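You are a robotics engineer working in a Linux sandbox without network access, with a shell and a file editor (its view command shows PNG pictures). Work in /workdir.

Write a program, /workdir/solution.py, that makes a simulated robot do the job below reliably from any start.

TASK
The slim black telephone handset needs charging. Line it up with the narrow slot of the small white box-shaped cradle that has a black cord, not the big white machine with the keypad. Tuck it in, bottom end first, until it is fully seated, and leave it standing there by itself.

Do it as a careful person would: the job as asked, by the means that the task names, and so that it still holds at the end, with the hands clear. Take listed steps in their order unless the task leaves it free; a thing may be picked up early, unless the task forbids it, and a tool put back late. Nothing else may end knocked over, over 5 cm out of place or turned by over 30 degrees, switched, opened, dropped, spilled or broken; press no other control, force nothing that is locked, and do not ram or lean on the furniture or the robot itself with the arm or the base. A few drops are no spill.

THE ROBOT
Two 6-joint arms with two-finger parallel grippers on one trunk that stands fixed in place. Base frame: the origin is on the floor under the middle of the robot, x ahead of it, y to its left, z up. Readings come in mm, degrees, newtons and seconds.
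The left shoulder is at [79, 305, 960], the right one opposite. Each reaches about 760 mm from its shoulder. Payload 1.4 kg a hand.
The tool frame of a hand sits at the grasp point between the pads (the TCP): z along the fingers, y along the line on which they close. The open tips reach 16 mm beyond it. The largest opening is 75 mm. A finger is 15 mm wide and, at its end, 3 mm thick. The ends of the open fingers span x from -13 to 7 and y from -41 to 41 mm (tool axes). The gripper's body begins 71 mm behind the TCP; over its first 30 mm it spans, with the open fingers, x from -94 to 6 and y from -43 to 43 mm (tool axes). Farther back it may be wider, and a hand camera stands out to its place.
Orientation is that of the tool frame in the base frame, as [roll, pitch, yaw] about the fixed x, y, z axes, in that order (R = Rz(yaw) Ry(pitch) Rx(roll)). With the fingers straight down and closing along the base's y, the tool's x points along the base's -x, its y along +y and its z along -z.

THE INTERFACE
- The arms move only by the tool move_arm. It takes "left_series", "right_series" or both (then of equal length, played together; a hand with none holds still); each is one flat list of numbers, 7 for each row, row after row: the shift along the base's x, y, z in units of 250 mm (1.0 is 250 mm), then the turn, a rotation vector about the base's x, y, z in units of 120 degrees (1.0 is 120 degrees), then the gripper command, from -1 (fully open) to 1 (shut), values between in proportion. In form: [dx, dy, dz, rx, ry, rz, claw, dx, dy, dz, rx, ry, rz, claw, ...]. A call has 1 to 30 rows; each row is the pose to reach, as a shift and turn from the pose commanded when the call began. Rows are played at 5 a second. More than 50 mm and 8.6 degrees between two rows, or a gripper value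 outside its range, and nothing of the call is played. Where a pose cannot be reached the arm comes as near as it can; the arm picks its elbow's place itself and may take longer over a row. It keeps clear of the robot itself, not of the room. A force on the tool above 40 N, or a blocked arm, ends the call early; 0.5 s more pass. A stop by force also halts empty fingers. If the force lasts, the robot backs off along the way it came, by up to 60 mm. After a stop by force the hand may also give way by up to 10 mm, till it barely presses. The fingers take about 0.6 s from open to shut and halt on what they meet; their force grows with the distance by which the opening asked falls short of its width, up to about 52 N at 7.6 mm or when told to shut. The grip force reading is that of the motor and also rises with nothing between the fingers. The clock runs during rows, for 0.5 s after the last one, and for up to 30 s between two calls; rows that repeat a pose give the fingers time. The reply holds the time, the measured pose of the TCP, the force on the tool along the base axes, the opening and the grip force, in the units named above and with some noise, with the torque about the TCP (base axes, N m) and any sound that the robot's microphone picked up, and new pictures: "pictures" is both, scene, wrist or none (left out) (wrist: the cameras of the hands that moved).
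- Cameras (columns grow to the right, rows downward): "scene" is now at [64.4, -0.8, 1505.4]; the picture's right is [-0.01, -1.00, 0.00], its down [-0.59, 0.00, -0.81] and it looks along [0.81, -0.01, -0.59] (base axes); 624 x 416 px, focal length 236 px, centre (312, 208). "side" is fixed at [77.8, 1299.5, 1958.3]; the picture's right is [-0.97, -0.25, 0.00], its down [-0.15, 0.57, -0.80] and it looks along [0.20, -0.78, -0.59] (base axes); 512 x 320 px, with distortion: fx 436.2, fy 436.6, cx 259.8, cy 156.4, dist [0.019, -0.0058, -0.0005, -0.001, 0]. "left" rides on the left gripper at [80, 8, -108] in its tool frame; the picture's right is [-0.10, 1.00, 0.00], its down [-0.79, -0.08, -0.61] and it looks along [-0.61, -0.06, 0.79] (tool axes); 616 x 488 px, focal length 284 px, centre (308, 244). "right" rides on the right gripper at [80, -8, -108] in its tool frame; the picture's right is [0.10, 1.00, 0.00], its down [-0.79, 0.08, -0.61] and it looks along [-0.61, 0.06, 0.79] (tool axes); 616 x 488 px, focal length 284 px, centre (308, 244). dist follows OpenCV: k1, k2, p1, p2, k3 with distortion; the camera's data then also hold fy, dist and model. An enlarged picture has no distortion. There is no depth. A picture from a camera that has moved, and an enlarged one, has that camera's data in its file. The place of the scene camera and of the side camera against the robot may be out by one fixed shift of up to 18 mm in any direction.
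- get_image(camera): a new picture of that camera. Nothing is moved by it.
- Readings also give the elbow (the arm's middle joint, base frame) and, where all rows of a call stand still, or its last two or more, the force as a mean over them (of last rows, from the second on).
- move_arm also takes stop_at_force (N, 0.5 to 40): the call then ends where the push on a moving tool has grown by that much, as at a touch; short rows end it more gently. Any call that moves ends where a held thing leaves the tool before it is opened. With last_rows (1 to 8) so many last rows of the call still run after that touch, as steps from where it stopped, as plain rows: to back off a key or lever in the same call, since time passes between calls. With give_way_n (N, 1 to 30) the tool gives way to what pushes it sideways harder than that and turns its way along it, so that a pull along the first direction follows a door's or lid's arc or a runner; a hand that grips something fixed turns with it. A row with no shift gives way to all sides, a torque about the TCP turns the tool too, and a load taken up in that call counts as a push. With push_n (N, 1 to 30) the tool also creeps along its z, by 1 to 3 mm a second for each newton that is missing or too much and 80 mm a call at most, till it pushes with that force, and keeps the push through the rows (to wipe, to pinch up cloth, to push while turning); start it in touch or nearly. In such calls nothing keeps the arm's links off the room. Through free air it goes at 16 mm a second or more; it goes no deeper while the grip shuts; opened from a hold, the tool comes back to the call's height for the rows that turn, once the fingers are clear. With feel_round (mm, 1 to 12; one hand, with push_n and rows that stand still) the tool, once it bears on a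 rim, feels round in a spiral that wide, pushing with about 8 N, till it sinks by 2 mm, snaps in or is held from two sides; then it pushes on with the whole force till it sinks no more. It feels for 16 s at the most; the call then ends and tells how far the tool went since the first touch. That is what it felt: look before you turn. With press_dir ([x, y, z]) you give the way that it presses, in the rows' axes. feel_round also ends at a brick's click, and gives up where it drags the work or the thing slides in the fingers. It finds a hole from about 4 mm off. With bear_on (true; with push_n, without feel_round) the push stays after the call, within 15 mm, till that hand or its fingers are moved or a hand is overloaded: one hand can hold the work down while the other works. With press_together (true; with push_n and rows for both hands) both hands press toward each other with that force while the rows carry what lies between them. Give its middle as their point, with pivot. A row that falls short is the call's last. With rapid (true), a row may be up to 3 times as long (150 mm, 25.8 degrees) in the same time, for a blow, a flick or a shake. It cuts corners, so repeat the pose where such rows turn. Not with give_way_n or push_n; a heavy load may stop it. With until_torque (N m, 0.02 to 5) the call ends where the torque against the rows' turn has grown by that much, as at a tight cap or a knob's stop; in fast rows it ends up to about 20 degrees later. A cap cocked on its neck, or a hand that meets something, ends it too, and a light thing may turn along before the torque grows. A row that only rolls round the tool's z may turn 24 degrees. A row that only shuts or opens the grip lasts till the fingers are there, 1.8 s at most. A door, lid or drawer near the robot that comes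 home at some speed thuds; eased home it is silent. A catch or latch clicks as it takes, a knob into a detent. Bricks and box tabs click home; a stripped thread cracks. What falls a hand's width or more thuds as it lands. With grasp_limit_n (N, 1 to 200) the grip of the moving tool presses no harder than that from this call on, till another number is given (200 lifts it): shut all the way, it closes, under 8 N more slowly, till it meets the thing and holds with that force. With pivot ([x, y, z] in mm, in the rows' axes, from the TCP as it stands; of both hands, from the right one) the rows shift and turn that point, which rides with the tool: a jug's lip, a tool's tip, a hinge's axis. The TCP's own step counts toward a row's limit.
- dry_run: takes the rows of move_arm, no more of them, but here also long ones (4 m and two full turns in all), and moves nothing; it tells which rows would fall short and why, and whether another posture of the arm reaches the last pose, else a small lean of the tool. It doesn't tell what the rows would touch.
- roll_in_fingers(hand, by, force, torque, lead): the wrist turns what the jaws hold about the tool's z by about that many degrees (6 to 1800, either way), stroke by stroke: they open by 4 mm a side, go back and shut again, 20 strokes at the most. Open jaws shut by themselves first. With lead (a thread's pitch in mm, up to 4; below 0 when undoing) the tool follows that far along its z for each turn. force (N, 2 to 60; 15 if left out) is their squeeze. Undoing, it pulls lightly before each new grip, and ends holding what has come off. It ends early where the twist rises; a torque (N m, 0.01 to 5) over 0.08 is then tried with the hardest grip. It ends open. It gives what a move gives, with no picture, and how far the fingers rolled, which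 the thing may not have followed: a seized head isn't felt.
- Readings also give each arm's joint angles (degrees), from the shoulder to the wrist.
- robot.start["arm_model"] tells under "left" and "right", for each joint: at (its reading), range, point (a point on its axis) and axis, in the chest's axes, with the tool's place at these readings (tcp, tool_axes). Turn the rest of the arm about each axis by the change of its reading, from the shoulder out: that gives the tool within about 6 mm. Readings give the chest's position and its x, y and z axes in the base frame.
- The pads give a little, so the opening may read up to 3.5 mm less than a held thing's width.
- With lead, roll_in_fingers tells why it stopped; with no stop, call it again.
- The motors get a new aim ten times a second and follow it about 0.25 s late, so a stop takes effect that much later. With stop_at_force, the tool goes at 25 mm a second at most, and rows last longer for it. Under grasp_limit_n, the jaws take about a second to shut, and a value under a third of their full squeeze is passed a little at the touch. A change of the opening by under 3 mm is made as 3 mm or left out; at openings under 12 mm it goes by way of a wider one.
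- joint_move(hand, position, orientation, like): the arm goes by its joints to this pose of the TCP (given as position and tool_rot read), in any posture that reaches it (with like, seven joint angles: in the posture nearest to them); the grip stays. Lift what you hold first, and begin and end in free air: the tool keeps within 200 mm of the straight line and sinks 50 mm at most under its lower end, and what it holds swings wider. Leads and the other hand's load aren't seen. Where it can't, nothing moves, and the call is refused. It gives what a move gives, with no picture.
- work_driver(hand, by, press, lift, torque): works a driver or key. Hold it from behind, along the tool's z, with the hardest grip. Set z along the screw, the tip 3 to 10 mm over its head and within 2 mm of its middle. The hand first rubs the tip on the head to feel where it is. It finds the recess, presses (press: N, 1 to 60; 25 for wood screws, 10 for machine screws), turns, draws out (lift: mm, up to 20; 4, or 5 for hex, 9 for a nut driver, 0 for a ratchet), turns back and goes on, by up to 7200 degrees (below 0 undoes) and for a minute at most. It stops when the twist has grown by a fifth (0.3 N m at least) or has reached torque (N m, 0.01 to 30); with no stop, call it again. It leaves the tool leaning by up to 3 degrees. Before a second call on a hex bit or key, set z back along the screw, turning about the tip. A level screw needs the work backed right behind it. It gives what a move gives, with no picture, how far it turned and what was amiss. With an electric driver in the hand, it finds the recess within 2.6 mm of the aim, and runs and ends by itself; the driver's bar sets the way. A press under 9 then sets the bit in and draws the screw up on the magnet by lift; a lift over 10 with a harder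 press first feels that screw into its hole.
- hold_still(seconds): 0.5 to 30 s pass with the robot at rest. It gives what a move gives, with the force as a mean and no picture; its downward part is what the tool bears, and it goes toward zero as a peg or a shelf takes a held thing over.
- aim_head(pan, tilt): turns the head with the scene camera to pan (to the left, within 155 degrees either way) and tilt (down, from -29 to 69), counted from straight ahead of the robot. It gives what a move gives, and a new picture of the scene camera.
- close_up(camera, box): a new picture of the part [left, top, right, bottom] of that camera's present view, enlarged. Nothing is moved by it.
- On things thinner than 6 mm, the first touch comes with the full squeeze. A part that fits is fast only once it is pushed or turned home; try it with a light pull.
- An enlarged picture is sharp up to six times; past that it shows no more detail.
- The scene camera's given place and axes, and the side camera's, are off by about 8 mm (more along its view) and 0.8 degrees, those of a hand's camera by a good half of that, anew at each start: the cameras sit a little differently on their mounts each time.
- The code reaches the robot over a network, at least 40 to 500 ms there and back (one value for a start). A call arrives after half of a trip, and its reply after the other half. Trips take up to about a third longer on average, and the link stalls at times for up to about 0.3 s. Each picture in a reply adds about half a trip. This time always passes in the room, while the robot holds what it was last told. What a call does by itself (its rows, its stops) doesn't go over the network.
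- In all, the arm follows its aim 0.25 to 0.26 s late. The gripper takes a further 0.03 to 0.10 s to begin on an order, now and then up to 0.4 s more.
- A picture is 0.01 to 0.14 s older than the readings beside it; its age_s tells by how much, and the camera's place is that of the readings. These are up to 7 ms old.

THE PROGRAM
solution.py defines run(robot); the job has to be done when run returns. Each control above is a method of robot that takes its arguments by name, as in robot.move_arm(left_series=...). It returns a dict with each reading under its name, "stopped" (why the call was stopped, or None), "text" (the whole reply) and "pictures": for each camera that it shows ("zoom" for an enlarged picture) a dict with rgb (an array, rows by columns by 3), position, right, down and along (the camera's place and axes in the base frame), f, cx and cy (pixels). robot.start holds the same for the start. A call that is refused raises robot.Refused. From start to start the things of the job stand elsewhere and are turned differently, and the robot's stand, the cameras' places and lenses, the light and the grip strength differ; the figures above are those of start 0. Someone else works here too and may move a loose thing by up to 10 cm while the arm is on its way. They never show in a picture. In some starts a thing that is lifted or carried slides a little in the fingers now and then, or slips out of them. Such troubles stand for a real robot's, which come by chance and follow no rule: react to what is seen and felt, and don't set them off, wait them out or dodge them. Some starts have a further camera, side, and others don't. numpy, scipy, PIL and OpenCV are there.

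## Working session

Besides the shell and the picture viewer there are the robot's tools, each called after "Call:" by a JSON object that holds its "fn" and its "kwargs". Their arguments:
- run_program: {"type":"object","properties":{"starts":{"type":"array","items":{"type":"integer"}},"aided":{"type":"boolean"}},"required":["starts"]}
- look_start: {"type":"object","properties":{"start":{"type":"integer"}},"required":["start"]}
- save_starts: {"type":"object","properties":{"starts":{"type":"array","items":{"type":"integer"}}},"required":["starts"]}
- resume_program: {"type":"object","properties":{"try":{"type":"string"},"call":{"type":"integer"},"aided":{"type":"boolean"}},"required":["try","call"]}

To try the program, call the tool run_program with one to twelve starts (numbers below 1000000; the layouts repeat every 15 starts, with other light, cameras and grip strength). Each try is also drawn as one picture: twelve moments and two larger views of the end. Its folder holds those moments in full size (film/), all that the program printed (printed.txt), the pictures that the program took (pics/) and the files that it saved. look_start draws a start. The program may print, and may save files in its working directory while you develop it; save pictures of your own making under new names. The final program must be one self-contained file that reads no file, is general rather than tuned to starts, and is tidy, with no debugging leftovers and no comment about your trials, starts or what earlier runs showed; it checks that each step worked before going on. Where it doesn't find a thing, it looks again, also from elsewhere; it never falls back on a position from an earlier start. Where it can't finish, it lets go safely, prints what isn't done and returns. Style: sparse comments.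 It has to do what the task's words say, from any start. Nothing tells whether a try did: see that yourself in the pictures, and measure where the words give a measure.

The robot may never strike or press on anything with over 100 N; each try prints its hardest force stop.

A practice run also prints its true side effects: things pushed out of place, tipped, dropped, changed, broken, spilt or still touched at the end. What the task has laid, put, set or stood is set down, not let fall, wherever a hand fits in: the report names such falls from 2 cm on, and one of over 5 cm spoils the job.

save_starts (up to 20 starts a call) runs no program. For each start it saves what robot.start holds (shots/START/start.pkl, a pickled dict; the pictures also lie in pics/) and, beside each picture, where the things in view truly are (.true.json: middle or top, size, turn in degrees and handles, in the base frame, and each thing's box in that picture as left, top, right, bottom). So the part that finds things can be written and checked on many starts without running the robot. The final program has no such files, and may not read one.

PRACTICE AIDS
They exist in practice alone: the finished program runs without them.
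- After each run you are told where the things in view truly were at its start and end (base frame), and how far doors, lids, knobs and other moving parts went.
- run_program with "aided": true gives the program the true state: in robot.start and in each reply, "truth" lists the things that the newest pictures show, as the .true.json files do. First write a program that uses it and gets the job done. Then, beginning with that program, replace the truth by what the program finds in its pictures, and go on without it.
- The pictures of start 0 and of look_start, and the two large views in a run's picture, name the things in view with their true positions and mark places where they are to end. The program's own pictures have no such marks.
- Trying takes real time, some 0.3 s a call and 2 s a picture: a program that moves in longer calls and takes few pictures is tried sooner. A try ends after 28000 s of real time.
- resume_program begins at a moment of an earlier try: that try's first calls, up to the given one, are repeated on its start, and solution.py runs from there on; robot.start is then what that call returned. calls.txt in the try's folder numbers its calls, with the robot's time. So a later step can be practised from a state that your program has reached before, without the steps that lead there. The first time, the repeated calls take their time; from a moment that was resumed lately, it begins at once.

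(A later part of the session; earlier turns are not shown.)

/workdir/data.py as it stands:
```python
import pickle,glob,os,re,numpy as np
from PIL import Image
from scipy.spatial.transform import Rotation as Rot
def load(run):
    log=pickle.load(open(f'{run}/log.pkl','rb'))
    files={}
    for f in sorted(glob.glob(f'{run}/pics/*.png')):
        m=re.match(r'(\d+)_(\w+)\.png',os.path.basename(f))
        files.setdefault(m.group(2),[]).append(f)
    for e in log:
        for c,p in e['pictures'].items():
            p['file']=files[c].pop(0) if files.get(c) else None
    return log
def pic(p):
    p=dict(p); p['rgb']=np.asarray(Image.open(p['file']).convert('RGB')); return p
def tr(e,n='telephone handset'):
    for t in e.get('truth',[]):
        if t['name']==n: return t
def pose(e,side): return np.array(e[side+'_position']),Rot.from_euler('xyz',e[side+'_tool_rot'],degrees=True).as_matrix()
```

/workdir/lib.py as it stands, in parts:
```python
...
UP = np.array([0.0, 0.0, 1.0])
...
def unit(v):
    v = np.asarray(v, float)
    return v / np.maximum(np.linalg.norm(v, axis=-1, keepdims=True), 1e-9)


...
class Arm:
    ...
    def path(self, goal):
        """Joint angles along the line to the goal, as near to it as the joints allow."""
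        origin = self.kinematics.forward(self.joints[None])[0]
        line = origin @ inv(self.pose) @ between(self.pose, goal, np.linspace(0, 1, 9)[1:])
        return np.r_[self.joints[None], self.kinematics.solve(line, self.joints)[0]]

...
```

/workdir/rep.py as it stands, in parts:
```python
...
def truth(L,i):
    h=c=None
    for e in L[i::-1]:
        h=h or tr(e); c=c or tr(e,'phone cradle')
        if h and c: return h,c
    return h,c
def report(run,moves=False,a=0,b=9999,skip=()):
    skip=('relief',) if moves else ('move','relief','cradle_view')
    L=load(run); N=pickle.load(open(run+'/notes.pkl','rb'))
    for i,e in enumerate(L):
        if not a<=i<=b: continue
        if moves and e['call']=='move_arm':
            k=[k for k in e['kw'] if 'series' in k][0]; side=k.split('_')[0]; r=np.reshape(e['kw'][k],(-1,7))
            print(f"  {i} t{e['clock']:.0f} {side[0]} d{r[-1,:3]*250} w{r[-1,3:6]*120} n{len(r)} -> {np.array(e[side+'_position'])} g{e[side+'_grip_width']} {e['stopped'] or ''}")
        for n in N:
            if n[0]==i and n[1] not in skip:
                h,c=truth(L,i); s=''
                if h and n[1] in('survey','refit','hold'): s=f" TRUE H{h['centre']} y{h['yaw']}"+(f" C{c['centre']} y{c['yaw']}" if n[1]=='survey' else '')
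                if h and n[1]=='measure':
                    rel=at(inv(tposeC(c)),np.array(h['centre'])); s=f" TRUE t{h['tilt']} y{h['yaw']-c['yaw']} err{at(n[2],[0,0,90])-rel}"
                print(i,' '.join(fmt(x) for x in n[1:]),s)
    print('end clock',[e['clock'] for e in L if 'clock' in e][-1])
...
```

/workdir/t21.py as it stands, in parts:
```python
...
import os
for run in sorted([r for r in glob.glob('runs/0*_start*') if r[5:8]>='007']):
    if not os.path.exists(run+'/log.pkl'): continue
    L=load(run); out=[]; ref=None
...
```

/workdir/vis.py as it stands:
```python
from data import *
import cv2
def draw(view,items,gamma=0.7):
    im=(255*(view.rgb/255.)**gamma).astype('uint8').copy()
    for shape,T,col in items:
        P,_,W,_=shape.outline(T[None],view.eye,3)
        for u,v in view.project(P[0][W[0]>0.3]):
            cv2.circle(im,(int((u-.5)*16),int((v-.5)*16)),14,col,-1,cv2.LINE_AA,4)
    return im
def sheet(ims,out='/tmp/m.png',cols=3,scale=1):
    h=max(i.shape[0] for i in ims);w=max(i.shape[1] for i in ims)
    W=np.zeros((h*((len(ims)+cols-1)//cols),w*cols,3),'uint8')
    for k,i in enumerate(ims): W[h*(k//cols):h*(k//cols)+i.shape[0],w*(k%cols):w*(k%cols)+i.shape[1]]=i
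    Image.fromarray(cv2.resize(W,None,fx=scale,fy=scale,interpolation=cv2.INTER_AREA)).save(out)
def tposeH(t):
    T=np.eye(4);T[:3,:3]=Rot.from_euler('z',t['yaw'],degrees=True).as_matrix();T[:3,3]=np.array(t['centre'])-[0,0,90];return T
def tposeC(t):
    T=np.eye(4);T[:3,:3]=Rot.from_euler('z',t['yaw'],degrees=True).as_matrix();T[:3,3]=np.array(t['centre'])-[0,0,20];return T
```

Call:
{"fn": "run_program", "kwargs": {"starts": [200,201,202,203,204,205,206,207,208,209,210,211]}}

```text
start 200: the program ran to its end; ended at 107 s after 67 calls; force stops 0; side effects: none; picture: runs/016_start200/film.png
truly, at the start (base frame, mm): telephone handset middle [698.0, -158.0, 1005.0], turned 179.0 degrees; phone cradle slot top [600.0, -210.0, 926.0], turned 90.0 degrees; amber tumbler middle [435.0, 180.0, 965.0], turned -2.0 degrees; tissue box middle [530.0, 400.0, 1005.0], turned -88.0 degrees; trail mix pouch middle [530.0, 210.0, 1000.0], turned -35.0 degrees; phone cradle middle [600.0, -210.0, 935.0], turned 0.0 degrees; candy dish cover middle [440.0, 0.0, 945.0], turned -2.0 degrees; phone cradle cord middle [705.0, -284.0, 839.0]; phone cradle plug middle [700.0, -262.0, 800.0], turned 0.0 degrees; cork coaster middle [435.0, 680.0, 919.0], turned 9.0 degrees; end cupboard left door middle [409.0, 340.0, 493.0], turned to 0.0 degrees (shut 0.0, open 100.0); glasses case middle [700.0, 170.0, 926.0], turned -80.0 degrees; glasses case lid middle [700.0, 170.0, 952.0], turned to -0.0 degrees (shut 0.0, open 105.0); recipe box middle [560.0, 640.0, 943.0], turned -90.0 degrees; recipe box lid middle [559.0, 640.0, 984.0], turned to -0.0 degrees (shut 0.0, open 105.0)
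truly, at the end (base frame, mm): telephone handset middle [604.0, -209.0, 1017.0], turned 180.0 degrees; phone cradle slot top [600.0, -210.0, 926.0], turned 90.0 degrees; tissue box middle [530.0, 400.0, 1005.0], turned -88.0 degrees; trail mix pouch middle [530.0, 210.0, 1000.0], turned -35.0 degrees; amber tumbler middle [435.0, 180.0, 965.0], turned -2.0 degrees; phone cradle middle [600.0, -210.0, 935.0], turned 0.0 degrees; recipe box lid middle [559.0, 640.0, 984.0], turned to -0.0 degrees (shut 0.0, open 105.0); cork coaster middle [435.0, 680.0, 919.0], turned 9.0 degrees; recipe box middle [560.0, 640.0, 943.0], turned -90.0 degrees; stud finder middle [740.0, 370.0, 1000.0], turned -60.0 degrees
truly, parts that move: end cupboard left door turns from 0 (shut) to 100 (open) degrees: 0 at the start, 0 to 0 on the way, 0 at the end; glasses case lid turns from 0 (shut) to 105 (open) degrees: -0 at the start, -0 to -0 on the way, -0 at the end; recipe box lid turns from 0 (shut) to 105 (open) degrees: -0 at the start, -0 to -0 on the way, -0 at the end
The handset stands in its cradle.

start 201: the program ran to its end; ended at 114 s after 67 calls; force stops 0; side effects: none; picture: runs/016_start201/film.png
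truly, at the start (base frame, mm): telephone handset middle [547.0, -15.0, 1005.0], turned 40.0 degrees; phone cradle slot top [550.0, -160.0, 926.0], turned 90.0 degrees; phone cradle middle [550.0, -160.0, 935.0], turned 0.0 degrees; tissue box middle [480.0, 450.0, 1005.0], turned -88.0 degrees; phone cradle cord middle [655.0, -234.0, 839.0]; phone cradle plug middle [650.0, -212.0, 800.0], turned 0.0 degrees; amber tumbler middle [385.0, 230.0, 965.0], turned -2.0 degrees; trail mix pouch middle [480.0, 260.0, 1000.0], turned -35.0 degrees; cork coaster middle [385.0, 730.0, 919.0], turned 9.0 degrees; candy dish cover middle [390.0, 50.0, 945.0], turned -2.0 degrees; recipe box lid middle [509.0, 690.0, 984.0], turned to -0.0 degrees (shut 0.0, open 105.0); dog treat bag middle [630.0, -340.0, 615.0], turned -20.0 degrees; recipe box middle [510.0, 690.0, 943.0], turned -90.0 degrees
truly, at the end (base frame, mm): telephone handset middle [554.0, -161.0, 1017.0], turned 0.0 degrees; phone cradle slot top [550.0, -160.0, 926.0], turned 90.0 degrees; trail mix pouch middle [480.0, 260.0, 1000.0], turned -35.0 degrees; tissue box middle [480.0, 450.0, 1005.0], turned -88.0 degrees; amber tumbler middle [385.0, 230.0, 965.0], turned -2.0 degrees; phone cradle middle [550.0, -160.0, 935.0], turned 0.0 degrees; stud finder middle [690.0, 420.0, 1000.0], turned -60.0 degrees; recipe box lid middle [509.0, 690.0, 984.0], turned to -0.0 degrees (shut 0.0, open 105.0); candy dish cover middle [390.0, 50.0, 945.0], turned -2.0 degrees; glasses case lid middle [650.0, 220.0, 952.0], turned to -0.0 degrees (shut 0.0, open 105.0); card index box lid middle [660.0, 650.0, 1062.0], turned to -0.0 degrees (shut 0.0, open 105.0); recipe box middle [510.0, 690.0, 943.0], turned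 -90.0 degrees; glasses case middle [650.0, 220.0, 926.0], turned -80.0 degrees
truly, parts that move: recipe box lid turns from 0 (shut) to 105 (open) degrees: -0 at the start, -0 to -0 on the way, -0 at the end; card index box lid turns from 0 (shut) to 105 (open) degrees: -0 at the start, -0 to -0 on the way, -0 at the end; glasses case lid turns from 0 (shut) to 105 (open) degrees: -0 at the start, -0 to -0 on the way, -0 at the end
The handset stands in its cradle.

start 202: the program ran to its end; ended at 232 s after 107 calls; force stops 0; side effects: none; picture: runs/016_start202/film.png
truly, at the start (base frame, mm): telephone handset middle [534.0, 158.0, 1005.0], turned 81.0 degrees; phone cradle slot top [550.0, -110.0, 926.0], turned 90.0 degrees; amber tumbler middle [385.0, 280.0, 965.0], turned -2.0 degrees; phone cradle middle [550.0, -110.0, 935.0], turned 0.0 degrees; tissue box middle [480.0, 500.0, 1005.0], turned -88.0 degrees; trail mix pouch middle [480.0, 310.0, 1000.0], turned -35.0 degrees; phone cradle cord middle [655.0, -184.0, 839.0]; phone cradle plug middle [650.0, -162.0, 800.0], turned 0.0 degrees; dog treat bag middle [630.0, -290.0, 615.0], turned -20.0 degrees; cork coaster middle [385.0, 780.0, 919.0], turned 9.0 degrees; recipe box lid middle [509.0, 740.0, 984.0], turned to -0.0 degrees (shut 0.0, open 105.0); candy dish cover middle [390.0, 100.0, 945.0], turned -2.0 degrees; recipe box middle [510.0, 740.0, 943.0], turned -90.0 degrees
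truly, at the end (base frame, mm): telephone handset middle [554.0, -110.0, 1017.0], turned 1.0 degrees; phone cradle slot top [550.0, -110.0, 926.0], turned 90.0 degrees; trail mix pouch middle [480.0, 310.0, 1000.0], turned -35.0 degrees; amber tumbler middle [385.0, 280.0, 965.0], turned -2.0 degrees; tissue box middle [480.0, 500.0, 1005.0], turned -88.0 degrees; candy dish cover middle [390.0, 100.0, 945.0], turned -2.0 degrees; glasses case lid middle [650.0, 270.0, 952.0], turned to -0.0 degrees (shut 0.0, open 105.0); stud finder middle [690.0, 470.0, 1000.0], turned -60.0 degrees; phone cradle middle [550.0, -110.0, 935.0], turned 0.0 degrees; glasses case middle [650.0, 270.0, 926.0], turned -80.0 degrees
truly, parts that move: recipe box lid turns from 0 (shut) to 105 (open) degrees: -0 at the start, -0 to -0 on the way, -0 at the end; card index box lid turns from 0 (shut) to 105 (open) degrees: -0 at the start, -0 to -0 on the way, -0 at the end; glasses case lid turns from 0 (shut) to 105 (open) degrees: -0 at the start, -0 to -0 on the way, -0 at the end
The handset stands in its cradle.

start 203: the program ran to its end; ended at 162 s after 92 calls; force stops 0; side effects: none; picture: runs/016_start203/film.png
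truly, at the start (base frame, mm): telephone handset middle [616.0, 120.0, 1005.0], turned -13.0 degrees; phone cradle slot top [550.0, -60.0, 926.0], turned 90.0 degrees; amber tumbler middle [385.0, 330.0, 965.0], turned -2.0 degrees; tissue box middle [480.0, 550.0, 1005.0], turned -88.0 degrees; trail mix pouch middle [480.0, 360.0, 1000.0], turned -35.0 degrees; phone cradle middle [550.0, -60.0, 935.0], turned 0.0 degrees; phone cradle cord middle [655.0, -134.0, 839.0]; dog treat bag middle [630.0, -240.0, 615.0], turned -20.0 degrees; candy dish cover middle [390.0, 150.0, 945.0], turned -2.0 degrees; cork coaster middle [385.0, 830.0, 919.0], turned 9.0 degrees; recipe box lid middle [509.0, 790.0, 984.0], turned to -0.0 degrees (shut 0.0, open 105.0); recipe box middle [510.0, 790.0, 943.0], turned -90.0 degrees; glasses case lid middle [650.0, 320.0, 952.0], turned to -0.0 degrees (shut 0.0, open 105.0)
truly, at the end (base frame, mm): telephone handset middle [551.0, -61.0, 1017.0], turned 0.0 degrees; phone cradle slot top [550.0, -60.0, 926.0], turned 90.0 degrees; trail mix pouch middle [480.0, 360.0, 1000.0], turned -35.0 degrees; amber tumbler middle [385.0, 330.0, 965.0], turned -2.0 degrees; tissue box middle [480.0, 550.0, 1005.0], turned -88.0 degrees; candy dish cover middle [390.0, 150.0, 945.0], turned -2.0 degrees; glasses case lid middle [650.0, 320.0, 952.0], turned to -0.0 degrees (shut 0.0, open 105.0); glasses case middle [650.0, 320.0, 926.0], turned -80.0 degrees; stud finder middle [690.0, 520.0, 1000.0], turned -60.0 degrees
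truly, parts that move: recipe box lid turns from 0 (shut) to 105 (open) degrees: -0 at the start, -0 to -0 on the way, -0 at the end; glasses case lid turns from 0 (shut) to 105 (open) degrees: -0 at the start, -0 to -0 on the way, -0 at the end; blind vane turns from -15 (shut) to 60 (open) degrees: 0 at the start, 0 to 0 on the way, 0 at the end; blind vane turns from -15 (shut) to 60 (open) degrees: 0 at the start, 0 to 0 on the way, 0 at the end; blind vane turns from -15 (shut) to 60 (open) degrees: 0 at the start, 0 to 0 on the way, 0 at the end; blind vane turns from -15 (shut) to 60 (open) degrees: 0 at the start, 0 to 0 on the way, 0 at the end
Setback: the handset slipped out of the fingers.
The handset stands in its cradle.

start 204: the program ran to its end; ended at 102 s after 59 calls; force stops 0; side effects: none; picture: runs/016_start204/film.png
truly, at the start (base frame, mm): telephone handset middle [549.0, -25.0, 1005.0], turned 1.0 degrees; phone cradle slot top [550.0, -110.0, 926.0], turned 90.0 degrees; phone cradle middle [550.0, -110.0, 935.0], turned 0.0 degrees; amber tumbler middle [385.0, 280.0, 965.0], turned -2.0 degrees; tissue box middle [480.0, 500.0, 1005.0], turned -88.0 degrees; phone cradle cord middle [655.0, -184.0, 839.0]; trail mix pouch middle [480.0, 310.0, 1000.0], turned -35.0 degrees; phone cradle plug middle [650.0, -162.0, 800.0], turned 0.0 degrees; dog treat bag middle [630.0, -290.0, 615.0], turned -20.0 degrees; cork coaster middle [385.0, 780.0, 919.0], turned 9.0 degrees; recipe box lid middle [509.0, 740.0, 984.0], turned to -0.0 degrees (shut 0.0, open 105.0); recipe box middle [510.0, 740.0, 943.0], turned -90.0 degrees; candy dish cover middle [390.0, 100.0, 945.0], turned -2.0 degrees
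truly, at the end (base frame, mm): telephone handset middle [554.0, -107.0, 1017.0], turned 0.0 degrees; phone cradle slot top [550.0, -110.0, 926.0], turned 90.0 degrees; trail mix pouch middle [480.0, 310.0, 1000.0], turned -35.0 degrees; amber tumbler middle [385.0, 280.0, 965.0], turned -2.0 degrees; tissue box middle [480.0, 500.0, 1005.0], turned -88.0 degrees; candy dish cover middle [390.0, 100.0, 945.0], turned -2.0 degrees; glasses case lid middle [650.0, 270.0, 952.0], turned to -0.0 degrees (shut 0.0, open 105.0); stud finder middle [690.0, 470.0, 1000.0], turned -60.0 degrees; phone cradle middle [550.0, -110.0, 935.0], turned 0.0 degrees; glasses case middle [650.0, 270.0, 926.0], turned -80.0 degrees
truly, parts that move: recipe box lid turns from 0 (shut) to 105 (open) degrees: -0 at the start, -0 to -0 on the way, -0 at the end; card index box lid turns from 0 (shut) to 105 (open) degrees: -0 at the start, -0 to -0 on the way, -0 at the end; glasses case lid turns from 0 (shut) to 105 (open) degrees: -0 at the start, -0 to -0 on the way, -0 at the end
The handset stands in its cradle.

start 205: the program ran to its end; ended at 97 s after 62 calls; force stops 0; side effects: none; picture: runs/016_start205/film.png
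truly, at the start (base frame, mm): telephone handset middle [621.0, 70.0, 1005.0], turned 52.0 degrees; phone cradle slot top [600.0, -210.0, 926.0], turned 90.0 degrees; amber tumbler middle [435.0, 180.0, 965.0], turned -2.0 degrees; tissue box middle [530.0, 400.0, 1005.0], turned -88.0 degrees; trail mix pouch middle [530.0, 210.0, 1000.0], turned -35.0 degrees; phone cradle middle [600.0, -210.0, 935.0], turned 0.0 degrees; candy dish cover middle [440.0, 0.0, 945.0], turned -2.0 degrees; phone cradle cord middle [705.0, -284.0, 839.0]; end cupboard left door middle [409.0, 340.0, 493.0], turned to 0.0 degrees (shut 0.0, open 100.0); glasses case middle [700.0, 170.0, 926.0], turned -80.0 degrees; glasses case lid middle [700.0, 170.0, 952.0], turned to -0.0 degrees (shut 0.0, open 105.0); recipe box middle [560.0, 640.0, 943.0], turned -90.0 degrees; recipe box lid middle [559.0, 640.0, 984.0], turned to -0.0 degrees (shut 0.0, open 105.0)
truly, at the end (base frame, mm): telephone handset middle [604.0, -211.0, 1017.0], turned 1.0 degrees; phone cradle slot top [600.0, -210.0, 926.0], turned 90.0 degrees; tissue box middle [530.0, 400.0, 1005.0], turned -88.0 degrees; trail mix pouch middle [530.0, 210.0, 1000.0], turned -35.0 degrees; amber tumbler middle [435.0, 180.0, 965.0], turned -2.0 degrees; recipe box lid middle [559.0, 640.0, 984.0], turned to -0.0 degrees (shut 0.0, open 105.0); phone cradle middle [600.0, -210.0, 935.0], turned 0.0 degrees; cork coaster middle [435.0, 680.0, 919.0], turned 9.0 degrees; recipe box middle [560.0, 640.0, 943.0], turned -90.0 degrees; stud finder middle [740.0, 370.0, 1000.0], turned -60.0 degrees; card index box lid middle [710.0, 600.0, 1062.0], turned to -0.0 degrees (shut 0.0, open 105.0)
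truly, parts that move: end cupboard left door turns from 0 (shut) to 100 (open) degrees: 0 at the start, 0 to 0 on the way, 0 at the end; glasses case lid turns from 0 (shut) to 105 (open) degrees: -0 at the start, -0 to -0 on the way, -0 at the end; recipe box lid turns from 0 (shut) to 105 (open) degrees: -0 at the start, -0 to -0 on the way, -0 at the end; card index box lid turns from 0 (shut) to 105 (open) degrees: -0 at the start, -0 to -0 on the way, -0 at the end
The handset stands in its cradle.

start 206: the program ran to its end; ended at 181 s after 102 calls; force stops 0; side effects: none; picture: runs/016_start206/film.png
truly, at the start (base frame, mm): telephone handset middle [593.0, 154.0, 1005.0], turned 135.0 degrees; phone cradle slot top [550.0, -110.0, 926.0], turned 90.0 degrees; phone cradle middle [550.0, -110.0, 935.0], turned 0.0 degrees; amber tumbler middle [385.0, 280.0, 965.0], turned -2.0 degrees; tissue box middle [480.0, 500.0, 1005.0], turned -88.0 degrees; phone cradle cord middle [655.0, -184.0, 839.0]; trail mix pouch middle [480.0, 310.0, 1000.0], turned -35.0 degrees; phone cradle plug middle [650.0, -162.0, 800.0], turned 0.0 degrees; dog treat bag middle [630.0, -290.0, 615.0], turned -20.0 degrees; cork coaster middle [385.0, 780.0, 919.0], turned 9.0 degrees; recipe box lid middle [509.0, 740.0, 984.0], turned to -0.0 degrees (shut 0.0, open 105.0); recipe box middle [510.0, 740.0, 943.0], turned -90.0 degrees; candy dish cover middle [390.0, 100.0, 945.0], turned -2.0 degrees
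truly, at the end (base frame, mm): telephone handset middle [553.0, -108.0, 1017.0], turned 0.0 degrees; phone cradle slot top [550.0, -110.0, 926.0], turned 90.0 degrees; trail mix pouch middle [480.0, 310.0, 1000.0], turned -35.0 degrees; amber tumbler middle [385.0, 280.0, 965.0], turned -2.0 degrees; tissue box middle [480.0, 500.0, 1005.0], turned -88.0 degrees; candy dish cover middle [383.0, 101.0, 945.0], turned -2.0 degrees; glasses case lid middle [650.0, 270.0, 952.0], turned to -0.0 degrees (shut 0.0, open 105.0); stud finder middle [690.0, 470.0, 1000.0], turned -60.0 degrees; glasses case middle [650.0, 270.0, 926.0], turned -80.0 degrees; phone cradle middle [550.0, -110.0, 935.0], turned 0.0 degrees
truly, parts that move: recipe box lid turns from 0 (shut) to 105 (open) degrees: -0 at the start, -0 to -0 on the way, -0 at the end; card index box lid turns from 0 (shut) to 105 (open) degrees: -0 at the start, -0 to -0 on the way, -0 at the end; glasses case lid turns from 0 (shut) to 105 (open) degrees: -0 at the start, -0 to -0 on the way, -0 at the end
The handset stands in its cradle.

start 207: the program ran to its end; ended at 122 s after 66 calls; force stops 0; side effects: none; picture: runs/016_start207/film.png
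truly, at the start (base frame, mm): telephone handset middle [437.0, -73.0, 1005.0], turned 78.0 degrees; phone cradle slot top [550.0, -110.0, 926.0], turned 90.0 degrees; phone cradle middle [550.0, -110.0, 935.0], turned 0.0 degrees; amber tumbler middle [385.0, 280.0, 965.0], turned -2.0 degrees; tissue box middle [480.0, 500.0, 1005.0], turned -88.0 degrees; phone cradle cord middle [655.0, -184.0, 839.0]; trail mix pouch middle [480.0, 310.0, 1000.0], turned -35.0 degrees; dog treat bag middle [630.0, -290.0, 615.0], turned -20.0 degrees; cork coaster middle [385.0, 780.0, 919.0], turned 9.0 degrees; recipe box lid middle [509.0, 740.0, 984.0], turned to -0.0 degrees (shut 0.0, open 105.0); recipe box middle [510.0, 740.0, 943.0], turned -90.0 degrees; candy dish cover middle [390.0, 100.0, 945.0], turned -2.0 degrees
truly, at the end (base frame, mm): telephone handset middle [553.0, -109.0, 1017.0], turned 0.0 degrees; phone cradle slot top [550.0, -110.0, 926.0], turned 90.0 degrees; trail mix pouch middle [480.0, 310.0, 1000.0], turned -35.0 degrees; amber tumbler middle [385.0, 280.0, 965.0], turned -2.0 degrees; tissue box middle [480.0, 500.0, 1005.0], turned -88.0 degrees; candy dish cover middle [390.0, 100.0, 945.0], turned -2.0 degrees; glasses case lid middle [650.0, 270.0, 952.0], turned to -0.0 degrees (shut 0.0, open 105.0); stud finder middle [690.0, 470.0, 1000.0], turned -60.0 degrees; phone cradle middle [550.0, -110.0, 935.0], turned 0.0 degrees; glasses case middle [650.0, 270.0, 926.0], turned -80.0 degrees
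truly, parts that move: recipe box lid turns from 0 (shut) to 105 (open) degrees: -0 at the start, -0 to -0 on the way, -0 at the end; card index box lid turns from 0 (shut) to 105 (open) degrees: -0 at the start, -0 to -0 on the way, -0 at the end; glasses case lid turns from 0 (shut) to 105 (open) degrees: -0 at the start, -0 to -0 on the way, -0 at the end; blind vane turns from -15 (shut) to 60 (open) degrees: 0 at the start, 0 to 0 on the way, 0 at the end
The handset stands in its cradle.

start 208: the program ran to its end; ended at 454 s after 270 calls; force stops 0; side effects: none; picture: runs/016_start208/film.png
truly, at the start (base frame, mm): telephone handset middle [582.0, 76.0, 1005.0], turned -137.0 degrees; phone cradle slot top [550.0, -160.0, 926.0], turned 90.0 degrees; phone cradle middle [550.0, -160.0, 935.0], turned 0.0 degrees; tissue box middle [480.0, 450.0, 1005.0], turned -88.0 degrees; phone cradle cord middle [655.0, -234.0, 839.0]; phone cradle plug middle [650.0, -212.0, 800.0], turned 0.0 degrees; amber tumbler middle [385.0, 230.0, 965.0], turned -2.0 degrees; cork coaster middle [385.0, 730.0, 919.0], turned 9.0 degrees; trail mix pouch middle [480.0, 260.0, 1000.0], turned -35.0 degrees; recipe box lid middle [509.0, 690.0, 984.0], turned to -0.0 degrees (shut 0.0, open 105.0); candy dish cover middle [390.0, 50.0, 945.0], turned -2.0 degrees; dog treat bag middle [630.0, -340.0, 615.0], turned -20.0 degrees; recipe box middle [510.0, 690.0, 943.0], turned -90.0 degrees
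truly, at the end (base frame, mm): telephone handset middle [681.0, 117.0, 981.0], turned -157.0 degrees; phone cradle slot top [550.0, -160.0, 926.0], turned 90.0 degrees; trail mix pouch middle [480.0, 260.0, 1000.0], turned -35.0 degrees; tissue box middle [480.0, 450.0, 1005.0], turned -88.0 degrees; amber tumbler middle [385.0, 230.0, 965.0], turned -2.0 degrees; stud finder middle [690.0, 420.0, 1000.0], turned -60.0 degrees; phone cradle middle [550.0, -160.0, 935.0], turned 0.0 degrees; recipe box lid middle [509.0, 690.0, 984.0], turned to -0.0 degrees (shut 0.0, open 105.0); candy dish cover middle [390.0, 50.0, 945.0], turned -2.0 degrees; glasses case lid middle [650.0, 220.0, 952.0], turned to -0.0 degrees (shut 0.0, open 105.0); card index box lid middle [660.0, 650.0, 1062.0], turned to -0.0 degrees (shut 0.0, open 105.0); recipe box middle [510.0, 690.0, 943.0], turned -90.0 degrees
truly, parts that move: recipe box lid turns from 0 (shut) to 105 (open) degrees: -0 at the start, -0 to -0 on the way, -0 at the end; card index box lid turns from 0 (shut) to 105 (open) degrees: -0 at the start, -0 to -0 on the way, -0 at the end; glasses case lid turns from 0 (shut) to 105 (open) degrees: -0 at the start, -0 to -0 on the way, -0 at the end
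Setback: the handset slipped out of the fingers.
Setback: the handset isn't in sight.
Setback: the handset isn't in sight.
Setback: the handset isn't in sight.
Setback: the handset isn't in sight.
Setback: the handset isn't in sight.
Setback: the handset isn't in sight.
Setback: the handset isn't in sight.
Not done: the handset isn't seated in its cradle.

start 209: the program ran to its end; ended at 101 s after 66 calls; force stops 0; side effects: none; picture: runs/016_start209/film.png
truly, at the start (base frame, mm): telephone handset middle [589.0, 85.0, 1005.0], turned 33.0 degrees; phone cradle slot top [550.0, -160.0, 926.0], turned 90.0 degrees; phone cradle middle [550.0, -160.0, 935.0], turned 0.0 degrees; tissue box middle [480.0, 450.0, 1005.0], turned -88.0 degrees; phone cradle cord middle [655.0, -234.0, 839.0]; amber tumbler middle [385.0, 230.0, 965.0], turned -2.0 degrees; phone cradle plug middle [650.0, -212.0, 800.0], turned 0.0 degrees; trail mix pouch middle [480.0, 260.0, 1000.0], turned -35.0 degrees; cork coaster middle [385.0, 730.0, 919.0], turned 9.0 degrees; candy dish cover middle [390.0, 50.0, 945.0], turned -2.0 degrees; dog treat bag middle [630.0, -340.0, 615.0], turned -20.0 degrees; recipe box lid middle [509.0, 690.0, 984.0], turned to -0.0 degrees (shut 0.0, open 105.0); recipe box middle [510.0, 690.0, 943.0], turned -90.0 degrees
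truly, at the end (base frame, mm): telephone handset middle [554.0, -162.0, 1017.0], turned 0.0 degrees; phone cradle slot top [550.0, -160.0, 926.0], turned 90.0 degrees; trail mix pouch middle [480.0, 260.0, 1000.0], turned -35.0 degrees; tissue box middle [480.0, 450.0, 1005.0], turned -88.0 degrees; amber tumbler middle [385.0, 230.0, 965.0], turned -2.0 degrees; stud finder middle [690.0, 420.0, 1000.0], turned -60.0 degrees; recipe box lid middle [509.0, 690.0, 984.0], turned to -0.0 degrees (shut 0.0, open 105.0); candy dish cover middle [390.0, 50.0, 945.0], turned -2.0 degrees; phone cradle middle [550.0, -160.0, 935.0], turned 0.0 degrees; glasses case lid middle [650.0, 220.0, 952.0], turned to -0.0 degrees (shut 0.0, open 105.0); recipe box middle [510.0, 690.0, 943.0], turned -90.0 degrees; glasses case middle [650.0, 220.0, 926.0], turned -80.0 degrees; card index box lid middle [660.0, 650.0, 1062.0], turned to -0.0 degrees (shut 0.0, open 105.0); cork coaster middle [385.0, 730.0, 919.0], turned 9.0 degrees
truly, parts that move: recipe box lid turns from 0 (shut) to 105 (open) degrees: -0 at the start, -0 to -0 on the way, -0 at the end; card index box lid turns from 0 (shut) to 105 (open) degrees: -0 at the start, -0 to -0 on the way, -0 at the end; glasses case lid turns from 0 (shut) to 105 (open) degrees: -0 at the start, -0 to -0 on the way, -0 at the end
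The handset stands in its cradle.

start 210: the program ran to its end; ended at 120 s after 67 calls; force stops 0; side effects: none; picture: runs/016_start210/film.png
truly, at the start (base frame, mm): telephone handset middle [527.0, -73.0, 1005.0], turned -137.0 degrees; phone cradle slot top [600.0, -160.0, 926.0], turned 90.0 degrees; amber tumbler middle [435.0, 230.0, 965.0], turned -2.0 degrees; phone cradle middle [600.0, -160.0, 935.0], turned 0.0 degrees; tissue box middle [530.0, 450.0, 1005.0], turned -88.0 degrees; trail mix pouch middle [530.0, 260.0, 1000.0], turned -35.0 degrees; phone cradle cord middle [705.0, -234.0, 839.0]; phone cradle plug middle [700.0, -212.0, 800.0], turned 0.0 degrees; candy dish cover middle [440.0, 50.0, 945.0], turned -2.0 degrees; dog treat bag middle [680.0, -340.0, 615.0], turned -20.0 degrees; end cupboard left door middle [409.0, 390.0, 493.0], turned to 0.0 degrees (shut 0.0, open 100.0); glasses case middle [700.0, 220.0, 926.0], turned -80.0 degrees; glasses case lid middle [700.0, 220.0, 952.0], turned to -0.0 degrees (shut 0.0, open 105.0)
truly, at the end (base frame, mm): telephone handset middle [603.0, -161.0, 1017.0], turned 179.0 degrees; phone cradle slot top [600.0, -160.0, 926.0], turned 90.0 degrees; trail mix pouch middle [530.0, 260.0, 1000.0], turned -35.0 degrees; amber tumbler middle [435.0, 230.0, 965.0], turned -2.0 degrees; tissue box middle [530.0, 450.0, 1005.0], turned -88.0 degrees; phone cradle middle [600.0, -160.0, 935.0], turned 0.0 degrees; candy dish cover middle [440.0, 50.0, 945.0], turned -2.0 degrees; recipe box lid middle [559.0, 690.0, 984.0], turned to -0.0 degrees (shut 0.0, open 105.0); stud finder middle [740.0, 420.0, 1000.0], turned -60.0 degrees
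truly, parts that move: end cupboard left door turns from 0 (shut) to 100 (open) degrees: 0 at the start, 0 to 0 on the way, 0 at the end; glasses case lid turns from 0 (shut) to 105 (open) degrees: -0 at the start, -0 to -0 on the way, -0 at the end; recipe box lid turns from 0 (shut) to 105 (open) degrees: -0 at the start, -0 to -0 on the way, -0 at the end; blind vane turns from -15 (shut) to 60 (open) degrees: 0 at the start, 0 to 0 on the way, 0 at the end
The handset stands in its cradle.

start 211: the program ran to its end; ended at 129 s after 72 calls; force stops 0; side effects: none; picture: runs/016_start211/film.png
truly, at the start (base frame, mm): telephone handset middle [582.0, -81.0, 1005.0], turned -49.0 degrees; phone cradle slot top [559.0, -149.0, 926.0], turned 45.0 degrees; phone cradle cord middle [581.0, -275.0, 839.0]; phone cradle plug middle [593.0, -256.0, 800.0], turned -45.0 degrees; phone cradle middle [559.0, -149.0, 935.0], turned -45.0 degrees; candy dish cover middle [594.0, 113.0, 945.0], turned -47.0 degrees; dog treat bag middle [488.0, -332.0, 615.0], turned -65.0 degrees; amber tumbler middle [718.0, 244.0, 965.0], turned -47.0 degrees; blind vane middle [549.0, -599.0, 982.0], turned to 0.0 degrees (shut -15.0, open 60.0); blind vane middle [515.0, -633.0, 982.0], turned to 0.0 degrees (shut -15.0, open 60.0); blind vane middle [482.0, -667.0, 982.0], turned to 0.0 degrees (shut -15.0, open 60.0); blind vane middle [448.0, -701.0, 982.0], turned to 0.0 degrees (shut -15.0, open 60.0); answering machine middle [817.0, -336.0, 957.0], turned -135.0 degrees; trail mix pouch middle [806.0, 198.0, 1000.0], turned -80.0 degrees; blind vane middle [414.0, -735.0, 982.0], turned to 0.0 degrees (shut -15.0, open 60.0)
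truly, at the end (base frame, mm): telephone handset middle [561.0, -149.0, 1017.0], turned -47.0 degrees; phone cradle slot top [559.0, -149.0, 926.0], turned 45.0 degrees; blind vane middle [549.0, -599.0, 982.0], turned to 0.0 degrees (shut -15.0, open 60.0); blind vane middle [515.0, -633.0, 982.0], turned to 0.0 degrees (shut -15.0, open 60.0); blind vane middle [482.0, -667.0, 982.0], turned to 0.0 degrees (shut -15.0, open 60.0); blind vane middle [448.0, -701.0, 982.0], turned to 0.0 degrees (shut -15.0, open 60.0); phone cradle middle [559.0, -149.0, 935.0], turned -45.0 degrees; blind vane middle [414.0, -735.0, 982.0], turned to 0.0 degrees (shut -15.0, open 60.0); blind vane middle [380.0, -769.0, 982.0], turned to 0.0 degrees (shut -15.0, open 60.0); phone cradle cord middle [581.0, -275.0, 839.0]
truly, parts that move: blind vane turns from -15 (shut) to 60 (open) degrees: 0 at the start, 0 to 0 on the way, 0 at the end; blind vane turns from -15 (shut) to 60 (open) degrees: 0 at the start, 0 to 0 on the way, 0 at the end; blind vane turns from -15 (shut) to 60 (open) degrees: 0 at the start, 0 to 0 on the way, 0 at the end; blind vane turns from -15 (shut) to 60 (open) degrees: 0 at the start, 0 to 0 on the way, 0 at the end; blind vane turns from -15 (shut) to 60 (open) degrees: 0 at the start, 0 to 0 on the way, 0 at the end; blind vane turns from -15 (shut) to 60 (open) degrees: 0 at the start, 0 to 0 on the way, 0 at the end; glasses case lid turns from 0 (shut) to 105 (open) degrees: -0 at the start, -0 to -0 on the way, -0 at the end; blind vane turns from -15 (shut) to 60 (open) degrees: 0 at the start, 0 to 0 on the way, 0 at the end
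The handset stands in its cradle.
```

```bash
cd /workdir && cat > t35.py <<'E'
from rep import *
import os
for run in sorted([r for r in glob.glob('runs/0*_start*') if r[5:8]>='007']):
    if not os.path.exists(run+'/log.pkl'): continue
    L=load(run)
    for i,e in enumerate(L):
        if e['call']=='move_arm' and 'left the tool' in str(e['stopped']):
            side='left' if 'left hand' in e['stopped'] else 'right'; p,R=dpose(e,side); f=unit(np.cross(R[:,1],UP))
            s=f"{run[5:]} {i} {side[0]} dip{np.degrees(-np.arcsin(R[2,2])):.0f} w{L[i-1][side+'_grip_width']} F{L[i-1][side+'_grasp_force']} {e['stopped'][8:17]}"
            if 'truth' in e:
                a=truth(L,i-1)[0]; b=tr(e) or tr(L[i+1])
                if b: d=np.subtract(b['centre'],a['centre']); s+=f" fwd{d@f:.0f} side{d@R[:,1]:.0f} yaw{b['yaw']-a['yaw']:.0f} tilt {a['tilt']}->{b['tilt']}"
            print(s)
E
python3 t35.py; for s in 206 202 208; do echo == $s; python3 rep.py runs/016_start$s | grep -E "survey|plan|setback|convey|hold" | cut -c1-170 | head -12; done
```

```text
010_start45 20 r dip28 w27.5 F51.6 in row 2  fwd56 side-106 yaw-8 tilt 1->91
010_start52 102 r dip0 w27.7 F53.5 in row 7  fwd3 side-2 yaw-1 tilt 1->0
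011_start45 18 r dip31 w27.5 F51.8 in row 8  fwd-9 side3 yaw-1 tilt 1->0
011_start51 99 r dip33 w27.6 F51.8 in row 7  fwd3 side-1 yaw-1 tilt 1->1
011_start56 17 l dip5 w27.6 F49.7 in row 7  fwd-10 side-12 yaw-4 tilt 0->1
011_start56 89 l dip6 w27.1 F50.7 in row 12 fwd-10 side74 yaw-28 tilt 1->24
012_start56 19 l dip5 w27.6 F49.5 in row 8  fwd13 side-11 yaw-16 tilt 0->0
014_start56 25 r dip6 w49.9 F49.9 in row 8  fwd9 side16 yaw21 tilt 1->1
014_start56 48 l dip30 w27.8 F49.4 in row 7  fwd7 side9 yaw2 tilt 0->1
014_start67 79 l dip-0 w50.1 F52.8 in row 8  fwd85 side71 yaw40 tilt 1->70
014_start71 26 r dip-0 w50.0 F49.4 in row 8  fwd77 side100 yaw32 tilt 1->90
015_start107 24 l dip14 w27.5 F50.3 in row 8  fwd-9 side-0 yaw-1 tilt 1->2
016_start203 25 l dip15 w27.4 F57.7 in row 8 
== 206
14 survey <595.9 135.9 913.9 y134 t0.0,0.0> <550.2 -128.2 915.0 y-1 t0.0,0.0> 
14 plan 1 1 <555.0 55.0 915.0 y75 t0.0,0.0> [132.5  -0.   13.9] [ 0.7  0.7 -0.1] 16.72 
27 hold <598.4 155.0 991.9 y134 t-0.9,-2.2> 0.85 0.99 4.29 
27 convey 0 [80.9 87.8 95.5 99.4 94.1 90.4 87.9 86.3 85.5] 
53 survey <553.2 44.0 913.7 y91 t0.0,0.0> <550.8 -128.4 915.0 y-1 t0.0,0.0> 
53 plan 1 0 <550.8 -128.4 927.0 y-1 t0.0,0.0> [132.5   0.   13.9] [-0.   1.  -0.1] 7.99 
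69 hold <541.7 57.3 986.4 y89 t-0.3,0.4> 0.97 0.97 6.47 
69 convey 0 [85.4 77.5 74.  73.  53.9 38.2 29.  26.  23.1] 
== 202
14 survey <544.9 159.8 913.7 y87 t0.0,0.0> <561.9 -108.1 915.0 y-0 t0.0,0.0> 
14 plan 0 1 <555.0 135.0 915.0 y75 t0.0,0.0> [99.6 -0.  57.5] [ 0.9 -0.  -0.5] 25.00 
29 hold <529.5 153.8 1001.4 y87 t0.9,0.9> 0.96 0.95 0.13 
29 convey 0 [ 83.5  86.   88.8  91.4  94.1  96.8  99.5 100.4 100.6] 
52 survey <570.3 138.9 913.9 y70 t0.0,0.0> <561.0 -107.8 915.0 y-0 t0.0,0.0> 
52 plan 1 0 <561.0 -107.8 927.0 y-0 t0.0,0.0> [135.   0.   0.] [0.3 0.9 0. ] 24.12 
64 hold <547.4 148.7 1019.3 y69 t0.1,-0.6> 0.98 0.97 7.83 
64 convey 0 [ 97.7 110.9 108.4 104.4  78.2  51.7  30.5  21.4  26.6] 
== 208
14 survey <583.9 53.1 914.0 y-139 t0.0,0.0> <550.4 -182.9 915.0 y-1 t0.0,0.0> 
14 plan 1 0 <550.4 -182.9 927.0 y179 t0.0,0.0> [109.4  -0.   35.5] [ 0.7  0.6 -0.3] 25.00 
27 hold <578.4 72.7 946.0 y-142 t0.3,1.0> 0.98 0.95 46.82 
28 setback the handset slipped out of the fingers 
66 setback the handset isn't in sight 
100 setback the handset isn't in sight 
134 setback the handset isn't in sight 
168 setback the handset isn't in sight 
202 setback the handset isn't in sight 
236 setback the handset isn't in sight 
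270 setback the handset isn't in sight Traceback (most recent call last):
  File "/workdir/t35.py", line 9, in <module>
    s=f"{run[5:]} {i} {side[0]} dip{np.degrees(-np.arcsin(R[2,2])):.0f} w{L[i-1][side+'_grip_width']} F{L[i-1][side+'_grasp_force']} {e['stopped'][8:17]}"
                                                                          ~~~~~~^^^^^^^^^^^^^^^^^^^^
KeyError: 'right_grip_width'
```

View /workdir/runs/016_start208/film/02_91s.png

```text
The path /workdir/runs/016_start208/film/02_91s.png does not exist. Please provide a valid path.
```

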